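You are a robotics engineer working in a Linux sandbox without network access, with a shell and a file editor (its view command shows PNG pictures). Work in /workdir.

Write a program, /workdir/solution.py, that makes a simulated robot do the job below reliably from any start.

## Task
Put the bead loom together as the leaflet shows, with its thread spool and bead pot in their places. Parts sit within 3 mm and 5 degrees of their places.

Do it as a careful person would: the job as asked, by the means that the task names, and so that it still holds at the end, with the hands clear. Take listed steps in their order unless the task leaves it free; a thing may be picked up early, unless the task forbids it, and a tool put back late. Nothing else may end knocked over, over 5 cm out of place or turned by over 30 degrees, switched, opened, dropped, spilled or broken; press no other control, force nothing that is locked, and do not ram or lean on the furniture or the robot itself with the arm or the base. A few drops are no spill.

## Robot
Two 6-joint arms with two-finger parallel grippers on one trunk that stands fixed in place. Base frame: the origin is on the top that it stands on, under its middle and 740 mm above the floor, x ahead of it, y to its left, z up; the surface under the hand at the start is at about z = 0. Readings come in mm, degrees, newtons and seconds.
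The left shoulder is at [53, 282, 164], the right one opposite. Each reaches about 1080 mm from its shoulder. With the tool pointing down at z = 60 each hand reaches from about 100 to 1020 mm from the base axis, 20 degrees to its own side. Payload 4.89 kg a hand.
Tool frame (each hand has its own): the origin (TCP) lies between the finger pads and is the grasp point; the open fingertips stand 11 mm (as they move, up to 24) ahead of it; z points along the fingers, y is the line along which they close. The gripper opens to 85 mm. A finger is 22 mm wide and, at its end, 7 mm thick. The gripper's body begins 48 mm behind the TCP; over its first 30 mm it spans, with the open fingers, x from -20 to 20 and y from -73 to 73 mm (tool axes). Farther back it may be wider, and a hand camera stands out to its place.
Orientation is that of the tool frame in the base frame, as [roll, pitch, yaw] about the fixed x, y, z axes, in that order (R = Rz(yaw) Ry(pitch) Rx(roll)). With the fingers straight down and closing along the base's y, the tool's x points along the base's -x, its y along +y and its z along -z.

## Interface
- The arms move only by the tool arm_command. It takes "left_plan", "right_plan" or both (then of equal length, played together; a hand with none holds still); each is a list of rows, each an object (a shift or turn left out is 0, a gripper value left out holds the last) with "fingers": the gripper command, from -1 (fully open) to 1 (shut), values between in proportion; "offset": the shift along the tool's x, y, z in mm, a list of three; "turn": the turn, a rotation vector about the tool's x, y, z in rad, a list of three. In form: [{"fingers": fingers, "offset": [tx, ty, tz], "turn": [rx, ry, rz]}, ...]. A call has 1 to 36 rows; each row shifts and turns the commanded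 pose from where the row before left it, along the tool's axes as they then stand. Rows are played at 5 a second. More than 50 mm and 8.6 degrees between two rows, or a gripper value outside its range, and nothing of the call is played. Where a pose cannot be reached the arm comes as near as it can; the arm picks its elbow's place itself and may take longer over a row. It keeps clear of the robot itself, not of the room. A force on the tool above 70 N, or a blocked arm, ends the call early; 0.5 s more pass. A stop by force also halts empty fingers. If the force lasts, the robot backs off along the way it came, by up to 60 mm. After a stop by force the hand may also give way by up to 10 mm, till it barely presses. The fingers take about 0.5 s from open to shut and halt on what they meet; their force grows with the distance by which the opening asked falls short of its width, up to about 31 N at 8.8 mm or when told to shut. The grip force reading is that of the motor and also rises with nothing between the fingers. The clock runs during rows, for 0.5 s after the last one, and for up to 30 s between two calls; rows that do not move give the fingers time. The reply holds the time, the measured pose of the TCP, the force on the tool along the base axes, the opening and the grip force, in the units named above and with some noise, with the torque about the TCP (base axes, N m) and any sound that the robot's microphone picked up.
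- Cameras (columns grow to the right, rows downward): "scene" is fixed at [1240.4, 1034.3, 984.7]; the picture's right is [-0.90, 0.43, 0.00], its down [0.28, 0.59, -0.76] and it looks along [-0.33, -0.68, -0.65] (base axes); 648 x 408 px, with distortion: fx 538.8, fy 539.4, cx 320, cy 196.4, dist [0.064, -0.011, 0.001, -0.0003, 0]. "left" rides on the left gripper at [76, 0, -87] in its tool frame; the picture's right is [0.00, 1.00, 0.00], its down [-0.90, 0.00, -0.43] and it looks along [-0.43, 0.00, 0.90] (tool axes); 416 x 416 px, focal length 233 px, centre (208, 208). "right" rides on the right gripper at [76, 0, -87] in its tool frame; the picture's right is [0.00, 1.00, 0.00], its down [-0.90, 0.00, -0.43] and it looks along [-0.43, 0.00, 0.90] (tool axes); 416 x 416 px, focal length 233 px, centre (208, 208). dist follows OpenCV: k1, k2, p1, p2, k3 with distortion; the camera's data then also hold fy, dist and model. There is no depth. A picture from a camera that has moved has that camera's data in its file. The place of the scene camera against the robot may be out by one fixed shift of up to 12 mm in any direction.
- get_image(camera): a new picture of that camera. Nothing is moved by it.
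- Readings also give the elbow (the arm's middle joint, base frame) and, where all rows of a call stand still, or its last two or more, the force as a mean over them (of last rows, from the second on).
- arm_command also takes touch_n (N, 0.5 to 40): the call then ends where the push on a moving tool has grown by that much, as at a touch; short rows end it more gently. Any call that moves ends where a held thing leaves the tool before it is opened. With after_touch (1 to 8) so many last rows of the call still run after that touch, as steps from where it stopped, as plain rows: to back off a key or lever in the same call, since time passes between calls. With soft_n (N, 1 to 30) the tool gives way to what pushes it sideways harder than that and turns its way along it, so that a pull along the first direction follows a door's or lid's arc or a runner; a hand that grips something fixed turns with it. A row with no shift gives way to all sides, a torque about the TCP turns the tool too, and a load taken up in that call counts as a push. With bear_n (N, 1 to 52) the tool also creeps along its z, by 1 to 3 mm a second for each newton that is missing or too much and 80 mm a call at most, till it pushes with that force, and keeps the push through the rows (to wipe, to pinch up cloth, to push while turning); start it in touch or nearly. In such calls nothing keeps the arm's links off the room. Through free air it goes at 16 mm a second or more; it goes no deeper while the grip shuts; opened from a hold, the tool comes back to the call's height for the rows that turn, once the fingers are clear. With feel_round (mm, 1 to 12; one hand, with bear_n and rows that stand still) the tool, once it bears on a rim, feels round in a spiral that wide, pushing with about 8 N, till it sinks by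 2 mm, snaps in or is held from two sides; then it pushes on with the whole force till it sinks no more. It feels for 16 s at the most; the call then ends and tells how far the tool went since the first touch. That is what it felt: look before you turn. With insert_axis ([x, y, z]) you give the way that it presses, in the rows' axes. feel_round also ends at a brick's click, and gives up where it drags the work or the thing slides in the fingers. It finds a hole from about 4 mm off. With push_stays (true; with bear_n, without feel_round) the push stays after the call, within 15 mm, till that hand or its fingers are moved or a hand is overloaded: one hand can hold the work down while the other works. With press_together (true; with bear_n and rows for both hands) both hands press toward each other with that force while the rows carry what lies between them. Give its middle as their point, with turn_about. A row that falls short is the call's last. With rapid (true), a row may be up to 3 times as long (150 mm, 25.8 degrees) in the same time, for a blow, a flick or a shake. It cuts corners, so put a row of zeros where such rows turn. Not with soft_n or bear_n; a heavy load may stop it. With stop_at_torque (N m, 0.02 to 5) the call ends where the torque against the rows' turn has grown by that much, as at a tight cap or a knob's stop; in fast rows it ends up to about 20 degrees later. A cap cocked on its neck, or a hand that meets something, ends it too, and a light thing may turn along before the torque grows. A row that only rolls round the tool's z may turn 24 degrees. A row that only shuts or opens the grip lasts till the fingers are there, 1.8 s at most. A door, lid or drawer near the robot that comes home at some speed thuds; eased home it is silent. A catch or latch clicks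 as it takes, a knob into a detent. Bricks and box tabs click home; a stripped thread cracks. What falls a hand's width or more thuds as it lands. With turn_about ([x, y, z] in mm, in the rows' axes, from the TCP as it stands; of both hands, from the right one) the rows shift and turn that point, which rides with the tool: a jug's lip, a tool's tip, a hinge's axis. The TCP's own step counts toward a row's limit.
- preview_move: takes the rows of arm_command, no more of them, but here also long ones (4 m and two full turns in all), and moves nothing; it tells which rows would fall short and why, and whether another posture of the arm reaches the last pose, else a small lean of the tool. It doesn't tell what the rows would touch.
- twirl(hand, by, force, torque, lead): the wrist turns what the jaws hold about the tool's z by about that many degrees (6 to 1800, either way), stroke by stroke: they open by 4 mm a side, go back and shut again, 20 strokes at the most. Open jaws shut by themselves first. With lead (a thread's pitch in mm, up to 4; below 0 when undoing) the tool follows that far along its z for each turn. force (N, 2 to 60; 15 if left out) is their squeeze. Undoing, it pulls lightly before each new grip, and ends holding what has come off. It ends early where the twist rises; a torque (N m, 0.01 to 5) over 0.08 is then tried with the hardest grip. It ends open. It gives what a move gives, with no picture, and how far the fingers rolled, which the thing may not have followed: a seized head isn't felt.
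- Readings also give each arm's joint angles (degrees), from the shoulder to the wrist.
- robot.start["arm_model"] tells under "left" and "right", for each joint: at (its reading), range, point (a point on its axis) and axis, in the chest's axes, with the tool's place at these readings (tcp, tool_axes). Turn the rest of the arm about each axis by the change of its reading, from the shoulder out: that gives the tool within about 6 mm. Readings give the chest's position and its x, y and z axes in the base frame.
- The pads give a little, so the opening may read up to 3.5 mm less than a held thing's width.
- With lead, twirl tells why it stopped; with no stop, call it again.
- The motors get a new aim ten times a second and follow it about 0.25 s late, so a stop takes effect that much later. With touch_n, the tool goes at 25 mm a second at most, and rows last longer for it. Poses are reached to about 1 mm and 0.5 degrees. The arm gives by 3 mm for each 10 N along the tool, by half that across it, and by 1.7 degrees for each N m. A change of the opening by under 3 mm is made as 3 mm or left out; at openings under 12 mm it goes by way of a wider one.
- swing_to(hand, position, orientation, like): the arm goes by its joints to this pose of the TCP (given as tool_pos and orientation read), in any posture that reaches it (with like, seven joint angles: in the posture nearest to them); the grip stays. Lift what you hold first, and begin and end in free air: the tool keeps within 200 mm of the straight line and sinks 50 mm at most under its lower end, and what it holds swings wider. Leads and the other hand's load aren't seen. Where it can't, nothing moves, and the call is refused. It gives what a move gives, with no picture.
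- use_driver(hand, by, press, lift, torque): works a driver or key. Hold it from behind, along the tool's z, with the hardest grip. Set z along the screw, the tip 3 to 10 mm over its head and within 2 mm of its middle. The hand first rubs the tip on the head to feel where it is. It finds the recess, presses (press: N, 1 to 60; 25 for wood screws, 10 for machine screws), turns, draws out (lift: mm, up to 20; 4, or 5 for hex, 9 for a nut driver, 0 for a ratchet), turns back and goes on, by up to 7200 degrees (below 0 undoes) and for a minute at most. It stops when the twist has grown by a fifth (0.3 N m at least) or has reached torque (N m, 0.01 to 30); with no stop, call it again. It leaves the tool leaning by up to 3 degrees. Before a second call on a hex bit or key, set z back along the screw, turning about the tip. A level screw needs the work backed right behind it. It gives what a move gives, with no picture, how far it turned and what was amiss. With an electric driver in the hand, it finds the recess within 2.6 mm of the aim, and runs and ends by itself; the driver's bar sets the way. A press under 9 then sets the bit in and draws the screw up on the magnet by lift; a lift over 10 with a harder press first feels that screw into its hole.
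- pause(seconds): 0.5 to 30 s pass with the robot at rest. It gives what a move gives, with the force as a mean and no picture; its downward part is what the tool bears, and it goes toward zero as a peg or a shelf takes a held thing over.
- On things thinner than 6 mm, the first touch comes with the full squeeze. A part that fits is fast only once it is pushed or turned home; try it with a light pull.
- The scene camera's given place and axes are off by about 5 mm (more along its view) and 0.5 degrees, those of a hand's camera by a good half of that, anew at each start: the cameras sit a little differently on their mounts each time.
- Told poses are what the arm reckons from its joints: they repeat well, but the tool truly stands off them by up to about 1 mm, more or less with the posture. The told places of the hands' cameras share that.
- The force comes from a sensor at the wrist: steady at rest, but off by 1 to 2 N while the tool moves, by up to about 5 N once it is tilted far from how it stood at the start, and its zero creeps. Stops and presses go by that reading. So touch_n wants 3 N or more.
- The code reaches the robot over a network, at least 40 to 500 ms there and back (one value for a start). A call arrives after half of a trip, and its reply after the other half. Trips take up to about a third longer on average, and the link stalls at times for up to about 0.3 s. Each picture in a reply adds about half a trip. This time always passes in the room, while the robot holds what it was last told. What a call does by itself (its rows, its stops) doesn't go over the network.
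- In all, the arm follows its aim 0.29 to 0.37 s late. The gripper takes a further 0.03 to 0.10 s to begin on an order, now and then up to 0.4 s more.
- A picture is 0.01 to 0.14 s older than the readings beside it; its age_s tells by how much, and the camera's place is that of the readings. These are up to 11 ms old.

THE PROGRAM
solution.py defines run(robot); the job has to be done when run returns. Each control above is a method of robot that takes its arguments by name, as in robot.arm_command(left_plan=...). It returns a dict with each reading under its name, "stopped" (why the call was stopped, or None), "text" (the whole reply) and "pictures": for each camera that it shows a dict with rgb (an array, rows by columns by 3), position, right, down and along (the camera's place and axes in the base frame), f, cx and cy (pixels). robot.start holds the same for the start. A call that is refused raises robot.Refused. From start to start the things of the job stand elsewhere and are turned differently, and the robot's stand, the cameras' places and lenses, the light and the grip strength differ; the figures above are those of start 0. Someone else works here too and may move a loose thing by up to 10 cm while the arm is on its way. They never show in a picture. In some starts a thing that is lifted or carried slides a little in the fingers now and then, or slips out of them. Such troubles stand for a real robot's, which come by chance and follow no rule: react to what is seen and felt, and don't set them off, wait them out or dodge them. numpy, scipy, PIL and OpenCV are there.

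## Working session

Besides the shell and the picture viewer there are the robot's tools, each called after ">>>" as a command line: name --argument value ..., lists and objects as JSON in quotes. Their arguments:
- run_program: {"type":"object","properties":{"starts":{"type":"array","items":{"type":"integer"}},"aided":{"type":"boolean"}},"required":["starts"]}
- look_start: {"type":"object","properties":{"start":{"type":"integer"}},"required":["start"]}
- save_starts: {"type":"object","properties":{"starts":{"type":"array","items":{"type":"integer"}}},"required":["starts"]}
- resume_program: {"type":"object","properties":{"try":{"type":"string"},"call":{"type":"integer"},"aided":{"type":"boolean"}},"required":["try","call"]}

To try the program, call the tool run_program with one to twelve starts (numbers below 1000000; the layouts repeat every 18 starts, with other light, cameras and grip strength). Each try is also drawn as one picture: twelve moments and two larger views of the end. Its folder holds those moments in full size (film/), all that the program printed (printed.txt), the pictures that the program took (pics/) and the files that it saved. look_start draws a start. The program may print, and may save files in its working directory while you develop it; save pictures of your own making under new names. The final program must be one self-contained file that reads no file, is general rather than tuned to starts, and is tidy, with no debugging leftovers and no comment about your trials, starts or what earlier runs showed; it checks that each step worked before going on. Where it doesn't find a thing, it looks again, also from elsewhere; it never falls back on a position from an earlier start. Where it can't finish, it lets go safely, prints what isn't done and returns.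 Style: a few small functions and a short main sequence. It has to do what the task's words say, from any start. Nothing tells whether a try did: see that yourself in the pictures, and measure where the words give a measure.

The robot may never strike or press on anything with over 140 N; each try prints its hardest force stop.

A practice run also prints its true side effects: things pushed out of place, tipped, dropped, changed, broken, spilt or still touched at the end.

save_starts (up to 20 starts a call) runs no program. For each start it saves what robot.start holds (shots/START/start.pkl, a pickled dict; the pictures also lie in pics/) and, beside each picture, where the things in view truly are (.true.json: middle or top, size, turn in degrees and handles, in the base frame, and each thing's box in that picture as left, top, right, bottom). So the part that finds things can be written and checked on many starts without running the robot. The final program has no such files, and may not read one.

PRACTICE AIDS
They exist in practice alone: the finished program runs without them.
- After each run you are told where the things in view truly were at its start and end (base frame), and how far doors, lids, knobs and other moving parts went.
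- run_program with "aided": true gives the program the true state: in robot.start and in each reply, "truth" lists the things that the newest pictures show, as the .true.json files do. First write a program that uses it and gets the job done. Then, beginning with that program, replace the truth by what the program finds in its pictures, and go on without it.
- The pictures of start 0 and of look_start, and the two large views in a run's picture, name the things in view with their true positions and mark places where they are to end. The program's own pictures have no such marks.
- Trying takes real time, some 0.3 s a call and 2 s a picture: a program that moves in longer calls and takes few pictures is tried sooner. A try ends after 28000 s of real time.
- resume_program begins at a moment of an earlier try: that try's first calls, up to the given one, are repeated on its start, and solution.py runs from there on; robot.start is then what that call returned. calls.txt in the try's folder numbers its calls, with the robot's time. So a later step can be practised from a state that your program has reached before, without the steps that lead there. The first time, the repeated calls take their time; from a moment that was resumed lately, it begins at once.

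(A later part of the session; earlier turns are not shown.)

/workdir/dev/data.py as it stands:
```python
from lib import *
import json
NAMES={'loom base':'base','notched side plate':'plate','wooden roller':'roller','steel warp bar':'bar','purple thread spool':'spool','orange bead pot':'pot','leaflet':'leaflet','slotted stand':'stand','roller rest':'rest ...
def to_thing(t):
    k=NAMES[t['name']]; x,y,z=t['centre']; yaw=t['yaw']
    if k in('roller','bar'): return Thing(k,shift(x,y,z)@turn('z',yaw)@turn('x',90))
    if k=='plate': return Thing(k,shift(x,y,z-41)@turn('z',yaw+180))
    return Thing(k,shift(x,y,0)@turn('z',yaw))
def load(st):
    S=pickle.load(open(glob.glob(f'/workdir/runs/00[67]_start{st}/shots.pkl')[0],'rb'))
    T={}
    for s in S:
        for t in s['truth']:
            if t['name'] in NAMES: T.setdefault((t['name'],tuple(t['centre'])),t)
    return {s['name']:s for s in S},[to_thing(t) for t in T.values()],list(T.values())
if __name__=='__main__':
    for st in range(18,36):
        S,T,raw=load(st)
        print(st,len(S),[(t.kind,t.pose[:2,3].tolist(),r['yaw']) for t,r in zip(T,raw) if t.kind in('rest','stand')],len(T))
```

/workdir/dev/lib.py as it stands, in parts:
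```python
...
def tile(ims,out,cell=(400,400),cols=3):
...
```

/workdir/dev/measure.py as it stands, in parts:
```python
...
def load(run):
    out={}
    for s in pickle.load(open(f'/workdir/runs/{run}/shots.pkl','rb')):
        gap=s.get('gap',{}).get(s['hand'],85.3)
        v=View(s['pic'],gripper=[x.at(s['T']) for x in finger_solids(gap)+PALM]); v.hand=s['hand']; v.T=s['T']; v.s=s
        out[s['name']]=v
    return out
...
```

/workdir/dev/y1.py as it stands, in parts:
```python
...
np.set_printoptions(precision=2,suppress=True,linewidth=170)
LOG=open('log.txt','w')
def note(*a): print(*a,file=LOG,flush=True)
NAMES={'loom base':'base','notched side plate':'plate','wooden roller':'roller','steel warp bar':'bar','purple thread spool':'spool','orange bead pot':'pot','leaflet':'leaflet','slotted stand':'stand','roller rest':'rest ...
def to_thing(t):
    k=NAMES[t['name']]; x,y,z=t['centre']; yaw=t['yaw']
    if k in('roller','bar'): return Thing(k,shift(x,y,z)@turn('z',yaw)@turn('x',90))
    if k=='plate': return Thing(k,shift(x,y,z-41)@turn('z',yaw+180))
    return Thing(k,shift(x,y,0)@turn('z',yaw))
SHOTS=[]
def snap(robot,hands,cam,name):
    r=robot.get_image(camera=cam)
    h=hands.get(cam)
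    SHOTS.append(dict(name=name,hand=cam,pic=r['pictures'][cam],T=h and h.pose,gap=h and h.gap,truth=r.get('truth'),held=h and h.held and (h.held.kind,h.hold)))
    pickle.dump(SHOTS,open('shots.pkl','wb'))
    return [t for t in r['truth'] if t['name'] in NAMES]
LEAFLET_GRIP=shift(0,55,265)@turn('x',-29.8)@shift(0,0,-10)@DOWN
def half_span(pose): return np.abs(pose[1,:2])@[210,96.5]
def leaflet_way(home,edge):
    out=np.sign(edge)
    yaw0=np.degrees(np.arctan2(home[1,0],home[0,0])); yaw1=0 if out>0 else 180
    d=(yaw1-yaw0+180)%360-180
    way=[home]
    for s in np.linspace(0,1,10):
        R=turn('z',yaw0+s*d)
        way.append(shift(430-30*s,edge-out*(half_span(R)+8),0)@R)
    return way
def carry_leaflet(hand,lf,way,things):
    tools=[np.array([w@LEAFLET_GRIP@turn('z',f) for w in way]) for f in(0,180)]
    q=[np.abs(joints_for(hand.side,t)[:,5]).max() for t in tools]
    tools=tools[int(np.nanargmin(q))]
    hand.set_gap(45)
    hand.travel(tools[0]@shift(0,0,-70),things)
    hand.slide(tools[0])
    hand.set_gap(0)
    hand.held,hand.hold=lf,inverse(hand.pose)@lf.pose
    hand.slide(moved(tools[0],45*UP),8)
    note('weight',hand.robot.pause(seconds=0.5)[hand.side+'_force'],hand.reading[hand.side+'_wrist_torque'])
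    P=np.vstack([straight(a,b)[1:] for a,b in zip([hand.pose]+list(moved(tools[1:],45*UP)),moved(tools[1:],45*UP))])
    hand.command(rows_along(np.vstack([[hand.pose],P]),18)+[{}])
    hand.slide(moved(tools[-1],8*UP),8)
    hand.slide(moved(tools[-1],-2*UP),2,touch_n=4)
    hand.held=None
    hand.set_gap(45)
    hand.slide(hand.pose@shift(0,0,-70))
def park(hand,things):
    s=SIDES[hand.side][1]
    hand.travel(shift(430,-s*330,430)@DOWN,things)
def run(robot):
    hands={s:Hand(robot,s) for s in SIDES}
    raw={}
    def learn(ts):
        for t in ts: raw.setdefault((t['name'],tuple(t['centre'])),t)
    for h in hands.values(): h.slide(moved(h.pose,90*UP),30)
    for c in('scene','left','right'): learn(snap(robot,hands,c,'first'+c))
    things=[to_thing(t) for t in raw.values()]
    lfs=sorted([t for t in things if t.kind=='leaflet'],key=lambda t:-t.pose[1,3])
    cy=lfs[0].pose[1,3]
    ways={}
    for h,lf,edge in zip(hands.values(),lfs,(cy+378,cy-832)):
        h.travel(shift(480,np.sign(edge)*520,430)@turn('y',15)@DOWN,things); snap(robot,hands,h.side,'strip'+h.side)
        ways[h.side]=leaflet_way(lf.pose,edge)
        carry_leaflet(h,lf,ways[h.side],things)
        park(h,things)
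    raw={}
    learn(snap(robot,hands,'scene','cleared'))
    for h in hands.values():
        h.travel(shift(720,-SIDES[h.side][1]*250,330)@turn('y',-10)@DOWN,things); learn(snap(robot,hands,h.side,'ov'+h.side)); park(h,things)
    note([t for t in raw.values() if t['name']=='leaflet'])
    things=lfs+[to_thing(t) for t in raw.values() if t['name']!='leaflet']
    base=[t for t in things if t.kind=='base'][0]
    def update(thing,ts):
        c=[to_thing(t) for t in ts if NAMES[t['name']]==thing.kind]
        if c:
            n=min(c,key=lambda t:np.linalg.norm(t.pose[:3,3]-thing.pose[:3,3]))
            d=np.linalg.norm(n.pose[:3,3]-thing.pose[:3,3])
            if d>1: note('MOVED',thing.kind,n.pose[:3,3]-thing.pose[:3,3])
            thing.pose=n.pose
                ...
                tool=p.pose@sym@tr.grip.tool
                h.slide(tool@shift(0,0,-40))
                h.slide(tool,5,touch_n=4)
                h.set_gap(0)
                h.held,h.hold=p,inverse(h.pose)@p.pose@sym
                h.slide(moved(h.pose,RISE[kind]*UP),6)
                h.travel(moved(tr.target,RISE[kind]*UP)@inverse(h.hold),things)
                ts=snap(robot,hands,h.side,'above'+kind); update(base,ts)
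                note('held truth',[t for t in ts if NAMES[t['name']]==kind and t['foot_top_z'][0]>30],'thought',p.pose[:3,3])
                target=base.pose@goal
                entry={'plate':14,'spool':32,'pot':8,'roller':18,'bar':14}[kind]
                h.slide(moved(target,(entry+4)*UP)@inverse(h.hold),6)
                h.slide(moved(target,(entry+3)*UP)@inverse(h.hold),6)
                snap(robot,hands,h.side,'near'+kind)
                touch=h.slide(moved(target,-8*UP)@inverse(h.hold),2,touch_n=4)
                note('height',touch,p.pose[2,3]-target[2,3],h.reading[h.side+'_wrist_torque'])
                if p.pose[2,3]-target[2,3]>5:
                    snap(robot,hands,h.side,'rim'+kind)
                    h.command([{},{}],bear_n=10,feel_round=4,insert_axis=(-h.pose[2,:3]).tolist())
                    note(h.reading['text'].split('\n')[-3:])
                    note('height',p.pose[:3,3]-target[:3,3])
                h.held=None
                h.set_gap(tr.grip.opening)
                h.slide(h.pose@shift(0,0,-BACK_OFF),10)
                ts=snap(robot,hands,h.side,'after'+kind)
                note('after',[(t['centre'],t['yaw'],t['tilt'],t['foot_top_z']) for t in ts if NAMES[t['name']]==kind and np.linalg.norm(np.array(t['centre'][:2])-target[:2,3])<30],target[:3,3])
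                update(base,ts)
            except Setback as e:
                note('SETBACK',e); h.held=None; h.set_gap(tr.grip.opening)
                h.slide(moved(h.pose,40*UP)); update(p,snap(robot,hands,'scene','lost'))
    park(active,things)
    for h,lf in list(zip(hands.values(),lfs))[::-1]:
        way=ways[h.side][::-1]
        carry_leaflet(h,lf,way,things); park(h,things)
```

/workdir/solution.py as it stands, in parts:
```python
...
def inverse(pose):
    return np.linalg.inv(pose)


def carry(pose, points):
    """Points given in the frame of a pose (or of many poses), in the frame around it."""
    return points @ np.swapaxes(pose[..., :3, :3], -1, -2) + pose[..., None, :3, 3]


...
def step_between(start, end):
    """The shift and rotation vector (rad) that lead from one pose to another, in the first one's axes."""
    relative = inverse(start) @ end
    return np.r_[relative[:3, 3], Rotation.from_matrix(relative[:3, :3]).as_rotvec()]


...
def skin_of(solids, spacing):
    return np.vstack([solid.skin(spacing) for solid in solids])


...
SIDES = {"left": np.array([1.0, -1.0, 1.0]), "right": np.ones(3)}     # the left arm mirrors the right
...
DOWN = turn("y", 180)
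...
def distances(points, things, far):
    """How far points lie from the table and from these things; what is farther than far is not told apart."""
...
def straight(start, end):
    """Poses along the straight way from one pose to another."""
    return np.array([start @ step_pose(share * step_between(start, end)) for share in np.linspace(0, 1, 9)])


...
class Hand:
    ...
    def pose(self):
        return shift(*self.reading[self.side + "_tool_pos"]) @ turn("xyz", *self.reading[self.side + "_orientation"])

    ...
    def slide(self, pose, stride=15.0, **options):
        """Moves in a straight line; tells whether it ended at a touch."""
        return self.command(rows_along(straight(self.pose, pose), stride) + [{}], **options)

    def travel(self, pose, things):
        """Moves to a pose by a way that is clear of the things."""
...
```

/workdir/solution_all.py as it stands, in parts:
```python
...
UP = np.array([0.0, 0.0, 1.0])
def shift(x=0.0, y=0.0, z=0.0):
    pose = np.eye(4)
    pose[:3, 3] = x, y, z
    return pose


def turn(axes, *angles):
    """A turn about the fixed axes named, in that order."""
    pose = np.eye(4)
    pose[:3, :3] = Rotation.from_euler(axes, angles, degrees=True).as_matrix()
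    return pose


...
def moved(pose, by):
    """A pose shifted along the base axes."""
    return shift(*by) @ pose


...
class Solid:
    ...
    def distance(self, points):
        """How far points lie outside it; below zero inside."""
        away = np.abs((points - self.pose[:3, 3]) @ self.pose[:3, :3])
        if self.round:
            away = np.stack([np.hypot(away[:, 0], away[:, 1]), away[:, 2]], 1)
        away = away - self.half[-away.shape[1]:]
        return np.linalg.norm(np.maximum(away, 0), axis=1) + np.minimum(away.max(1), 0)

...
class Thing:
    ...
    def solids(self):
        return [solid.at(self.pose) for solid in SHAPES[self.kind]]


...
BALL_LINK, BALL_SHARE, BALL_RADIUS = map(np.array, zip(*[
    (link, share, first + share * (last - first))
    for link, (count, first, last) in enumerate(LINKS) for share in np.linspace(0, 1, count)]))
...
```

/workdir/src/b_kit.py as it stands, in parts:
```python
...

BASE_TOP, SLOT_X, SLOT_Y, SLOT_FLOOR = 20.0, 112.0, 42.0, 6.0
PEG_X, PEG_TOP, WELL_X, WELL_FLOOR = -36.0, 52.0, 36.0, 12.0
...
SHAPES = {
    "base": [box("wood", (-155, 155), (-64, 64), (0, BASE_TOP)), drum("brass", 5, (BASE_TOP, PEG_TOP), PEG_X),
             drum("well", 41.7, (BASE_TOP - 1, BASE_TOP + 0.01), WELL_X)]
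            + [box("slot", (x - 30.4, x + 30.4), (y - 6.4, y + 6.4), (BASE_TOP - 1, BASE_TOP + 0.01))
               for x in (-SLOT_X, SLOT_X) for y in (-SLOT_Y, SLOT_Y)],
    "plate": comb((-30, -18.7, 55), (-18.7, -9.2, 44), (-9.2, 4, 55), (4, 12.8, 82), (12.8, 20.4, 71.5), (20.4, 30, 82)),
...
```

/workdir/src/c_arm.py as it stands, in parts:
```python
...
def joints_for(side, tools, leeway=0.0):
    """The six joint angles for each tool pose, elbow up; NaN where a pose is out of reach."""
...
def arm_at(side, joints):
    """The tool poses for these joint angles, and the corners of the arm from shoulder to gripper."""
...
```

View /workdir/runs/010_start4/film.png

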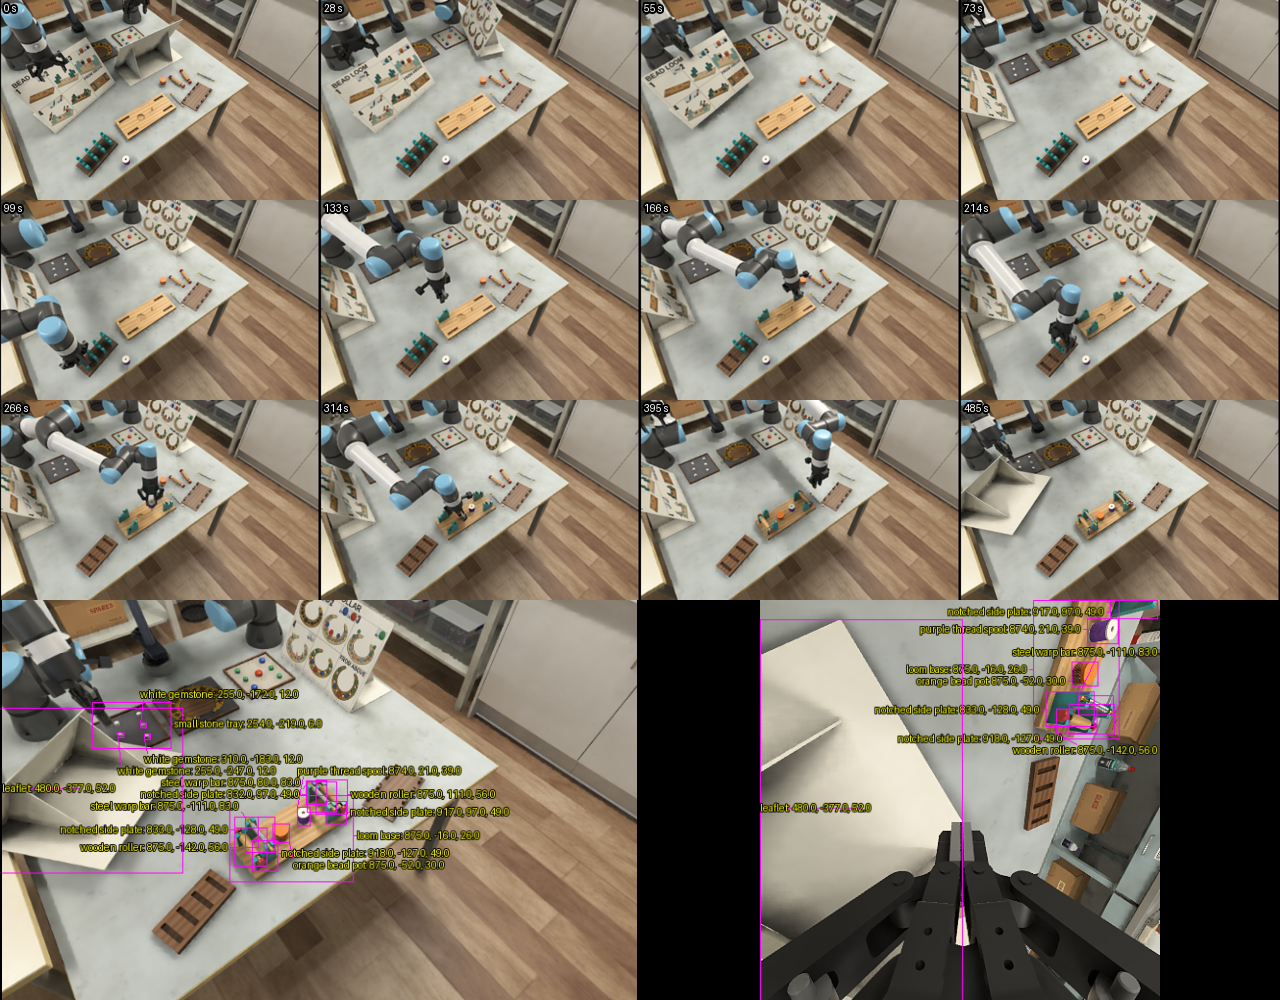

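```bash
cd /workdir && tail -12 runs/010_start4/log.txt | cut -c1-200; ls runs/010_start4/film; sed -n 1,40p runs/010_start4/calls.txt | cut -c1-150 | tail -22; python3 - <<'E'
import sys; sys.path.insert(0,'/workdir/dev')
from lib import *
fs=sorted(glob.glob('/workdir/runs/010_start4/film/*'))
S=pickle.load(open('/workdir/runs/010_start4/shots.pkl','rb'))
print([s['name'] for s in S][:10])
ims=[cv2.imread(f) for f in fs[1:4]]+[s['pic']['rgb'][:,:,::-1].copy() for s in S if s['name'] in('stripleft','stripright','cleared')]
tile(ims,'/workdir/v/a.png',(640,416),3)
E
```

```text
after [([875.0, -111.0, 83.0], 91.0, 23, [75.0, 91.0])] [ 875.  -111.5   80.5]
left 462.4 26 {} [427.6 328.8 427.8] 26.0 [0.4, -0.1, 0.6] None
right 463.9 2 {} [ 429.3 -330.4  429.5] 45.2 [0.0, -0.5, -0.5] None
right 465.0 2 {} [ 393.5 -326.   445.9] 45.2 [0.4, -0.3, -0.4] None
right 467.5 9 {} [ 383.9 -552.9  339.1] 45.2 [-2.0, -0.7, -0.9] None
right 468.6 2 {} [ 399.8 -577.4  316.5] 45.2 [-2.0, -0.9, -1.0] None
right 470.9 8 {} [ 400.7 -542.5  257.1] 45.2 [-1.9, -1.5, -0.9] None
right 472.4 2 {} [ 400.6 -542.5  256.3] 2.9 [-2.1, -1.2, -1.0] None
right 474.9 9 {} [ 399.4 -542.9  301.6] 2.9 [-2.2, -1.4, -3.7] None
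weight [-2.0, -1.2, -4.0] [0.11, -0.23, -0.13]
right 483.6 35 {} [ 488.8 -274.3  302.5] 10.9 [-3.2, -2.9, -0.2] None
right 485.5 8 {} [ 490.  -273.5  265.5] 0.0 [-1.7, -0.8, 0.1] stopped in row 7 (right hand): the held thing left the tool; the commanded pose is now the measured one
00_0s.png
01_28s.png
02_55s.png
03_73s.png
04_99s.png
05_133s.png
06_166s.png
07_214s.png
08_266s.png
09_314s.png
10_395s.png
11_485s.png
19 37.6 s arm_command
20 40.3 s arm_command
21 42.8 s arm_command
22 42.9 s get_image
23 44.4 s arm_command
24 48.2 s arm_command
25 50.5 s arm_command
26 52.0 s arm_command
27 54.5 s arm_command
28 55.6 s pause
29 63.3 s arm_command
30 65.6 s arm_command
31 66.9 s arm_command
32 68.2 s arm_command
33 70.5 s arm_command
34 73.2 s arm_command
35 73.2 s get_image
36 76.2 s arm_command
37 76.2 s get_image
38 79.2 s arm_command
39 82.1 s arm_command
40 82.1 s get_image
['firstscene', 'firstleft', 'firstright', 'stripleft', 'stripright', 'cleared', 'ovleft', 'ovright', 'preplate', 'aboveplate']
```

View /workdir/v/a.png

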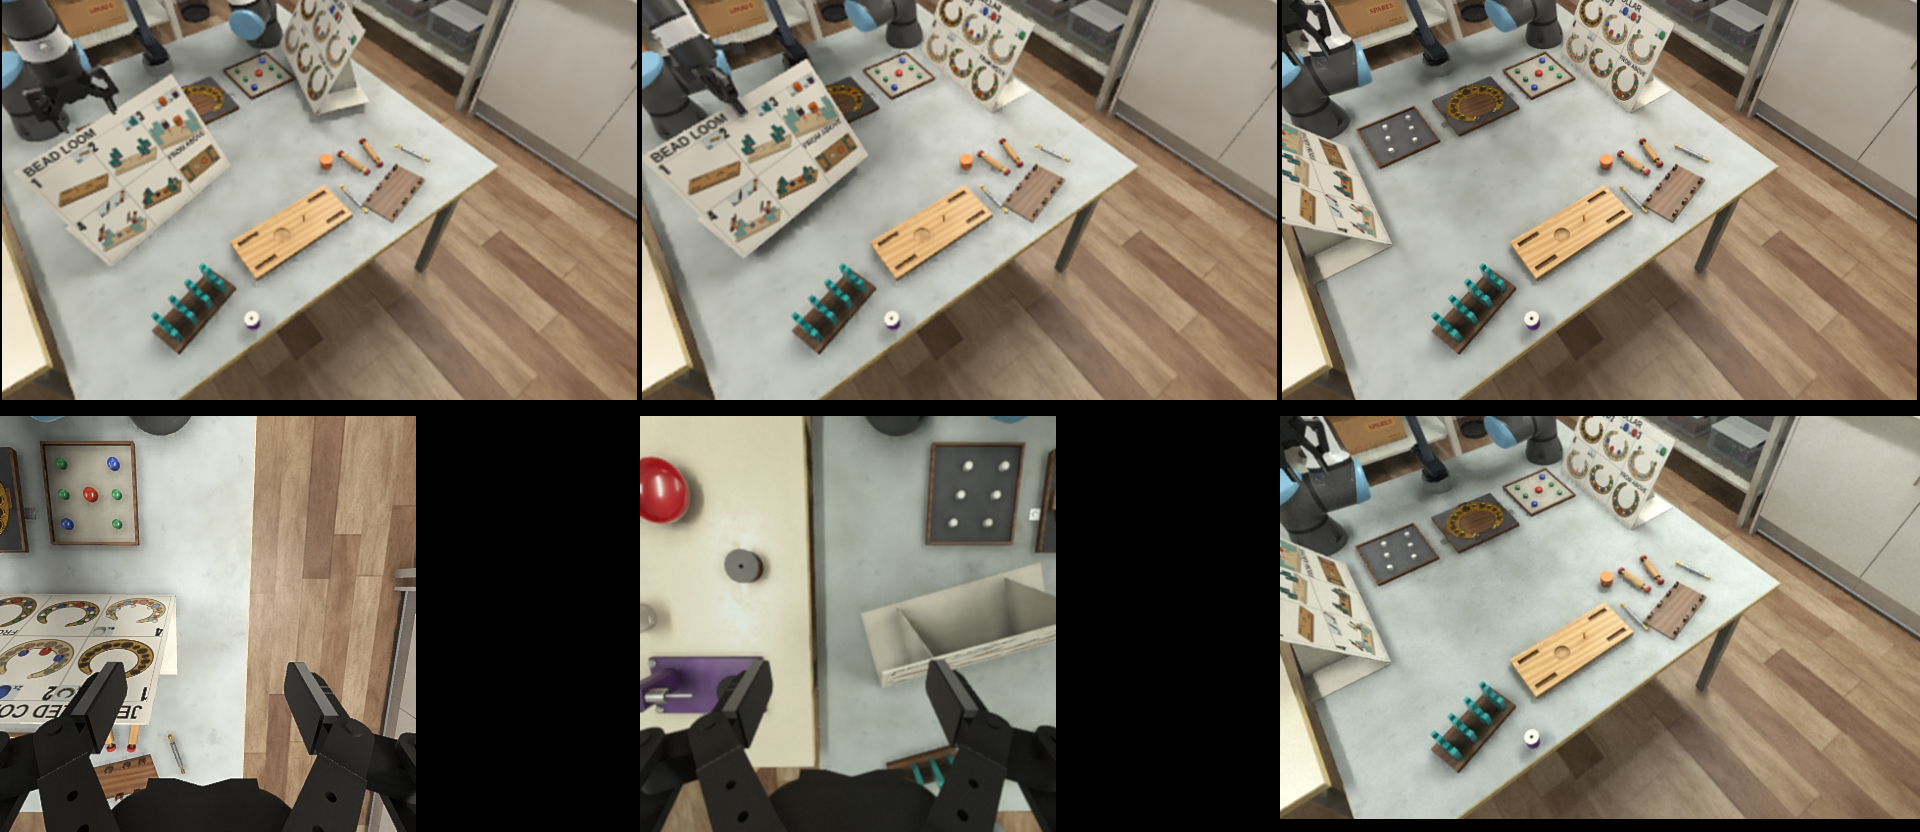

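```bash
cd /workdir/dev && cat > /tmp/q.py <<'E'
import sys; sys.path.insert(0,'/workdir/dev')
from lib import *
exec(open('/workdir/dev/y1.py').read().replace("open('log.txt','w')","None"))
def selfclear(side,q,lf):
    corners = arm_at(side, q)[1]
    first, last = corners[..., BALL_LINK, :], corners[..., BALL_LINK + 1, :]
    P=first + BALL_SHARE[:, None] * (last - first)
    d=np.min([s.distance(P) for s in lf.solids()],0)-BALL_RADIUS
    return d.min().round(),BALL_LINK[d.argmin()],BALL_SHARE[d.argmin()].round(1)
for side,home,edge in (('left',shift(554,235)@turn('z',-90),613),('right',shift(537,-260)@turn('z',106),-597)):
    for w in leaflet_way(home,edge):
        w=moved(w,45*UP); q=joints_for(side,w@LEAFLET_GRIP,200)
        print(side,w[:3,3],q.round(),selfclear(side,q,Thing('leaflet',w)))
E
python3 /tmp/q.py
```

```text
left [554. 235.  45.] [  4.  28.  59.  57.  88. -86.] (np.float64(79.0), np.int64(7), np.float64(1.0))
left [430. 395.  45.] [ -12.    6.   88.   65.   96. -100.] (np.float64(79.0), np.int64(7), np.float64(1.0))
left [426.67 381.43  45.  ] [-14.   5.  89.  64.  92. -93.] (np.float64(79.0), np.int64(7), np.float64(1.0))
left [423.33 374.66  45.  ] [-16.   4.  90.  64.  88. -87.] (np.float64(79.0), np.int64(7), np.float64(1.0))
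left [420.   374.88  45.  ] [-20.   2.  92.  65.  85. -81.] (np.float64(79.0), np.int64(7), np.float64(1.0))
left [416.67 382.1   45.  ] [-24.  -1.  95.  65.  82. -76.] (np.float64(79.0), np.int64(7), np.float64(1.0))
left [413.33 396.09  45.  ] [-29.  -3.  98.  66.  80. -72.] (np.float64(79.0), np.int64(7), np.float64(1.0))
left [410.   416.43  45.  ] [-35.  -6. 100.  67.  78. -68.] (np.float64(79.0), np.int64(7), np.float64(1.0))
left [406.67 442.5   45.  ] [-42.  -8. 102.  67.  76. -65.] (np.float64(79.0), np.int64(7), np.float64(1.0))
left [403.33 473.5   45.  ] [-49.  -9. 103.  68.  75. -62.] (np.float64(78.0), np.int64(0), np.float64(0.0))
left [400.  508.5  45. ] [-56. -10. 104.  69.  74. -59.] (np.float64(63.0), np.int64(0), np.float64(0.0))
right [ 537. -260.   45.] [  -4.  -23.  126.  132.   80. -107.] (np.float64(79.0), np.int64(7), np.float64(1.0))
right [ 430.   -360.54   45.  ] [ -37.  -50.  134.  103.   67. -139.] (np.float64(79.0), np.int64(7), np.float64(1.0))
right [ 426.67 -357.9    45.  ] [ -41.  -49.  132.   96.   63. -152.] (np.float64(79.0), np.int64(7), np.float64(1.0))
right [ 423.33 -360.01   45.  ] [ -45.  -47.  130.   90.   61. -166.] (np.float64(79.0), np.int64(7), np.float64(1.0))
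right [ 420.   -366.83   45.  ] [ -48.  -44.  128.   85.   60. -179.] (np.float64(79.0), np.int64(7), np.float64(1.0))
right [ 416.67 -378.21   45.  ] [-51. -39. 125.  81.  61. 169.] (np.float64(58.0), np.int64(0), np.float64(0.3))
right [ 413.33 -393.93   45.  ] [-52. -34. 122.  77.  62. 158.] (np.float64(28.0), np.int64(0), np.float64(0.1))
right [ 410.   -413.66   45.  ] [-53. -28. 118.  75.  64. 148.] (np.float64(8.0), np.int64(0), np.float64(0.0))
right [ 406.67 -437.     45.  ] [-54. -23. 114.  73.  67. 139.] (np.float64(-12.0), np.int64(0), np.float64(0.0))
right [ 403.33 -463.46   45.  ] [-54. -17. 110.  71.  70. 130.] (np.float64(8.0), np.int64(0), np.float64(0.0))
right [ 400.  -492.5   45. ] [-54. -12. 106.  69.  73. 122.] (np.float64(52.0), np.int64(0), np.float64(0.0))
```

```bash
cd /workdir && python3 - <<'E'
p='/workdir/dev/y1.py'; s=open(p).read()
s=s.replace("shift(0,0,-10)@DOWN","shift(0,0,-28)@DOWN")
s=s.replace("way.append(shift(430-30*s,edge-out*(half_span(R)+8),0)@R)\n    return way","way.append(shift(480,edge-out*(half_span(R)+8),0)@R)\n    return way+[moved(way[-1],(-80,0,0))]")
s=s.replace("45*UP","55*UP").replace("shift(0,0,-70)","shift(0,0,-85)")
s=s.replace("hand.slide(moved(tools[-1],8*UP),8)\n    hand.slide(moved(tools[-1],-2*UP),2,touch_n=4)","hand.slide(moved(tools[-1],-4*UP),3,touch_n=5)\n    note('leaflet down',hand.pose[2,3]-tools[-1][2,3],hand.gap)")
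s=s.replace("def carry_leaflet(hand,lf,way,things):","def carry_leaflet(hand,lf,way,things,hands):")
s=s.replace("    hand.slide(tools[0])\n","""    ts=[to_thing(t) for t in snap(hand.robot,hands,hand.side,'preleaflet') if t['name']=='leaflet']
    n=min(ts,key=lambda t:np.linalg.norm(t.pose[:3,3]-lf.pose[:3,3]))
    note('leaflet off',step_between(way[0],n.pose)); tools[0]=n.pose@inverse(way[0])@tools[0]; lf.pose=n.pose
    hand.slide(tools[0]@shift(0,0,-70))
    hand.slide(tools[0])
""")
s=s.replace("carry_leaflet(h,lf,ways[h.side],things)","carry_leaflet(h,lf,ways[h.side],things,hands)").replace("carry_leaflet(h,lf,way,things);","carry_leaflet(h,lf,way,things,hands);")
s=s.replace("entry={'plate':14","entry={'plate':12").replace("target[2,3]>5:","target[2,3]>3:")
s=s.replace("""note('held truth',[t for t in ts if NAMES[t['name']]==kind and t['foot_top_z'][0]>30],'thought',p.pose[:3,3])""","""note('held',[(to_thing(t).pose[:3,3]-p.pose[:3,3],t['tilt']) for t in ts if NAMES[t['name']]==kind and np.linalg.norm(to_thing(t).pose[:3,3]-p.pose[:3,3])<22])""")
s=s.replace("note(h.reading['text'].split('\\n')[-3:])","pass")
s=s.replace("update(p,snap(robot,hands,'scene','lost'))","update(p,snap(robot,hands,'scene','lost')); note('lost at',[t for t in SHOTS[-1]['truth'] if NAMES.get(t['name'])==kind]); snap(robot,hands,h.side,'lost')")
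s=s.replace("""                    pass
""","")
s=s.replace("""    for h,lf in list(zip(hands.values(),lfs))[::-1]:
""","""    for h in hands.values():
        h.travel(shift(740,-SIDES[h.side][1]*60,300)@turn('y',-10)@DOWN,things); snap(robot,hands,h.side,'done'+h.side); park(h,things)
    for h,lf in list(zip(hands.values(),lfs))[::-1]:
""")
s=s.replace("""        h.travel(shift(720,-SIDES[h.side][1]*250,330)@turn('y',-10)@DOWN,things); learn(snap(robot,hands,h.side,'ov'+h.side)); park(h,things)""","""        for i,y in enumerate((400,220,40)):
            h.travel(shift(800,-SIDES[h.side][1]*y,290)@turn('y',-8)@DOWN,things); learn(snap(robot,hands,h.side,'ov%d'%i+h.side))
        park(h,things)""")
s=s.replace("    pickle.dump(SHOTS,open('shots.pkl','wb'))\n","")
s=s.replace("def run(robot):","def run(robot):\n    try: run_(robot)\n    finally: pickle.dump(SHOTS,open('shots.pkl','wb'))\ndef run_(robot):")
open(p,'w').write(s)
p='/workdir/src/b_kit.py'; s=open(p).read()
s=s.replace("20.0, 112.0, 42.0, 6.0","20.0, 112.0, 42.0, 8.0")
open(p,'w').write(s)
E
cat > /tmp/q.py <<'E'
import sys; sys.path.insert(0,'/workdir/dev')
from data import *
exec(open('/workdir/dev/y1.py').read().replace("open('log.txt','w')","None"))
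def selfclear(side,q,lf):
    corners = arm_at(side, q)[1]
    first, last = corners[..., BALL_LINK, :], corners[..., BALL_LINK + 1, :]
    P=(first + BALL_SHARE[:, None] * (last - first))[:-6]
    return (np.min([s.distance(P) for s in lf.solids()],0)-BALL_RADIUS[:-6]).min()
for st in range(18,36):
  S,T,raw=load(st)
  lfs=sorted([t for t in T if t.kind=='leaflet'],key=lambda t:-t.pose[1,3]);cy=lfs[0].pose[1,3]
  o=[]
  for side,lf,edge in zip(SIDES,lfs,(cy+378,cy-832)):
    W=leaflet_way(lf.pose,edge); W=np.vstack([straight(a,b) for a,b in zip(W,W[1:])]); W=moved(W,55*UP)
    c=[selfclear(side,joints_for(side,w@LEAFLET_GRIP,200),Thing('leaflet',w)) for w in W]
    sk=skin_of(SHAPES['leaflet'],20)
    ok=[np.abs(joints_for(side,W@LEAFLET_GRIP@turn('z',f))[:,5]).max().round() for f in(0,180)]
    o+=[side,round(min(c)),round(distances(carry(W,sk),[t for t in T if t is not lf],60).min()),*map(float,ok)]
  print(st,cy,o)
E
python3 /tmp/q.py; cat src/*.py dev/y1.py > solution.py; for i in 0 5 6; do python3 dev/dry.py $i; grep -E "SETB|NONE" /tmp/log.txt; done
```

```text
18 185.0 ['left', 26, 26, 95.0, 134.0, 'right', 83, 31, nan, 82.0]
19 185.0 ['left', 26, 21, 95.0, 134.0, 'right', 82, 37, nan, 94.0]
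20 235.0 ['left', 60, 33, 99.0, 129.0, 'right', 49, 36, nan, 95.0]
21 185.0 ['left', 26, 24, 95.0, 134.0, 'right', 83, 28, nan, 85.0]
22 235.0 ['left', 60, 37, 99.0, 129.0, 'right', 49, 37, nan, 73.0]
23 285.0 ['left', 96, 37, 104.0, 126.0, 'right', 16, 37, nan, 107.0]
24 135.0 ['left', -2, 37, 91.0, 139.0, 'right', 90, 37, nan, 87.0]
25 135.0 ['left', -2, 37, 91.0, 139.0, 'right', 90, 37, nan, 86.0]
26 285.0 ['left', 96, 37, 104.0, 126.0, 'right', 16, 37, nan, 110.0]
27 235.0 ['left', 60, 37, 99.0, 129.0, 'right', 49, 35, nan, 109.0]
28 185.0 ['left', 26, 25, 95.0, 134.0, 'right', 83, 37, nan, 105.0]
29 135.0 ['left', -2, 33, 91.0, 139.0, 'right', 90, 37, nan, 83.0]
30 285.0 ['left', 96, 37, 104.0, 126.0, 'right', 16, 37, nan, 107.0]
31 235.0 ['left', 60, 30, 99.0, 129.0, 'right', 49, 30, nan, 101.0]
32 285.0 ['left', 96, 22, 104.0, 126.0, 'right', 16, 37, nan, 103.0]
33 135.0 ['left', -2, 37, 91.0, 139.0, 'right', 90, 37, nan, 83.0]
34 235.0 ['left', 60, 37, 99.0, 129.0, 'right', 49, 37, nan, 95.0]
35 235.0 ['left', 60, 37, 99.0, 129.0, 'right', 49, 37, nan, 93.0]
```

```bash
cd /workdir/dev; export OMP_NUM_THREADS=1 OPENBLAS_NUM_THREADS=1; for k in "[(470,cy+274,0),(470,cy-728,180)]" "[(470,cy+310,0),(470,cy-728,180)]"; do echo == kept $k; (timeout 250 python3 f3.py $k 18 19 20 21 22 23 24 25 26 > /tmp/o1 2>&1 & timeout 250 python3 f3.py $k 27 28 29 30 31 32 33 34 35 > /tmp/o2 2>&1; wait); cat /tmp/o1 /tmp/o2; done
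```

```text
== kept [(470,cy+274,0),(470,cy-728,180)]
18 4s roll17(44,46) bar:NONE-(958,419)>+(841,-144)
19 3s roll8(20,0) barl7(11,10)
20 3s plar5(30,30E) roll9(33,30) barl7(20,20)
21 4s plar4(20,20E) rolr6(22,28) barl10(21,21)
22 2s plar5(30,30E) bar:NONE-(868,440)>+(875,-110)
23 3s plar5(30,30E) roll5(20,28) roller:NONE-(930,551)>+(848,-75) barl7(20,20)
24 3s rolr8(20,0) roll12(22,14) bar:NONE-(887,334)>+(816,-171)
25 3s roll6(30,31)
26 3s plate:NONE+(879,-200)>+(1011,6) roll7(14,41) barl9(21,36)
27 3s plar5(40,40) roll6(18,14)
28 3s plar3(30,30) roll3(10,31) barl8(20,20)
29 4s roll7(30,33) barl10(21,20) barr18(48,40)
30 3s plar4(40,40)
31 3s plate:NONE+(817,-387)>+(967,-47) roll8(14,46)
32 3s plate:NONE+(909,-133)>+(757,164) spor3(30,30) barl8(21,25)
33 3s roll3(22,22) roll5(25,28) barr6(20,22)
34 3s roll6(18,14)
35 3s plar4(20,20E) plal4(20,20E) plate:NONE+(820,-299)>+(966,117) rolr4(21,21) barl14(31,30) bar:NONE-(967,457)>+(924,-90)
== kept [(470,cy+310,0),(470,cy-728,180)]
18 4s roll17(44,46) barl8(20,21)
19 3s roll8(20,0)
20 3s plar5(30,30E) roll9(33,30) barl7(20,20)
21 3s plar4(20,20E) rolr6(22,28) barl11(11,22)
22 2s plar5(30,30E) barl7(11,22)
23 2s plar5(30,30E) roll4(15,0) roll5(22,21) barl7(20,20)
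24 3s rolr8(20,0) roll12(22,14) barl8(11,22)
25 3s roll6(30,31)
26 2s plate:NONE+(879,-200)>+(1011,6) roll7(14,41)
27 3s plar5(40,40) roll6(18,14)
28 3s plar3(30,30) roll3(10,31) barl10(11,27)
29 4s roll7(30,33) barr18(48,40) bar:NONE-(934,353)>+(809,6)
30 2s plar4(40,40)
31 3s plate:NONE+(817,-387)>+(967,-47) roll7(5,45)
32 2s plate:NONE+(909,-133)>+(757,164) spor3(30,30)
33 3s roll3(21,22) roll5(25,28) barl7(20,20)
34 3s 
35 4s plar4(20,20E) plal4(20,20E) plate:NONE+(820,-299)>+(966,117) rolr4(21,21) barl9(5,20) barl11(33,30)
```

```bash
cd /workdir/dev; cat > /tmp/q.py <<'E'
import sys; sys.path.insert(0,'/workdir/dev')
from data import *
exec(open('/workdir/dev/y1.py').read().replace("open('log.txt','w')","None"))
def selfclear(side,q,lf):
    corners = arm_at(side, q)[1]
    first, last = corners[..., BALL_LINK, :], corners[..., BALL_LINK + 1, :]
    P=(first + BALL_SHARE[:, None] * (last - first))[:-6]
    return (np.min([s.distance(P) for s in lf.solids()],0)-BALL_RADIUS[:-6]).min()
for cy in (135,185,235,285):
  for side,y,a in (('left',cy+274,0),('left',cy+320,0),('right',cy-728,180)):
    o=[]
    for x in range(360,500,20):
        w=shift(x,y,55)@turn('z',a); o.append(round(min(selfclear(side,joints_for(side,v@LEAFLET_GRIP,200),Thing('leaflet',v)) for v in (w,moved(w,-55*UP)))))
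    print(cy,side,y,o)
E
python3 /tmp/q.py
export OMP_NUM_THREADS=1 OPENBLAS_NUM_THREADS=1; for k in "[({135:430,185:400,235:380,285:380}[cy],cy+320,0),({135:380,185:380,235:400,285:430}[cy],cy-728,180)]" ; do echo == kept $k; (timeout 250 python3 f3.py $k 18 19 20 21 22 23 24 25 26 > /tmp/o1 2>&1 & timeout 250 python3 f3.py $k 27 28 29 30 31 32 33 34 35 > /tmp/o2 2>&1; wait); cat /tmp/o1 /tmp/o2; done
```

```text
135 left 409 [-20, -15, -1, 18, 38, 60, 82]
135 left 455 [12, 16, 24, 37, 54, 72, 91]
135 right -593 [113, 117, 122, 128, 137, 147, 160]
185 left 459 [14, 19, 27, 39, 55, 73, 93]
185 left 505 [47, 52, 57, 67, 79, 94, 111]
185 right -543 [75, 80, 85, 92, 103, 116, 130]
235 left 509 [50, 55, 60, 70, 82, 96, 113]
235 left 555 [84, 89, 93, 101, 111, 123, 137]
235 right -493 [39, 43, 49, 59, 73, 88, 105]
285 left 559 [87, 92, 96, 104, 113, 125, 139]
285 left 605 [122, 126, 131, 137, 145, 155, 167]
285 right -443 [3, 8, 17, 31, 49, 68, 88]
== kept [({135:430,185:400,235:380,285:380}[cy],cy+320,0),({135:380,185:380,235:400,285:430}[cy],cy-728,180)]
18 5s roll17(44,46)
19 3s roll8(20,0)
20 3s plar5(30,30E) roll9(33,30) barl7(20,20)
21 4s rolr6(22,28) barl7(0,30)
22 3s plar5(30,30E)
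23 3s plar5(30,30E) roll5(22,21) barl7(20,20)
24 3s rolr8(20,0) roll12(22,14)
25 3s roll6(30,31)
26 3s plal4(40,40) roll5(10,41)
27 3s plar4(40,40) roll6(18,14)
28 3s plar3(30,30) roll3(10,31) barl8(11,27)
29 5s roll7(30,33) barl8(5,0) barr18(48,40)
30 3s plar4(40,40)
31 3s roll7(5,45)
32 2s plate:NONE+(909,-133)>+(757,164) spor3(30,30)
33 4s roll5(25,28)
34 3s 
35 4s plar4(20,20E) plal4(20,20E) plal6(30,30E) rolr4(21,21) barl9(28,25)
```

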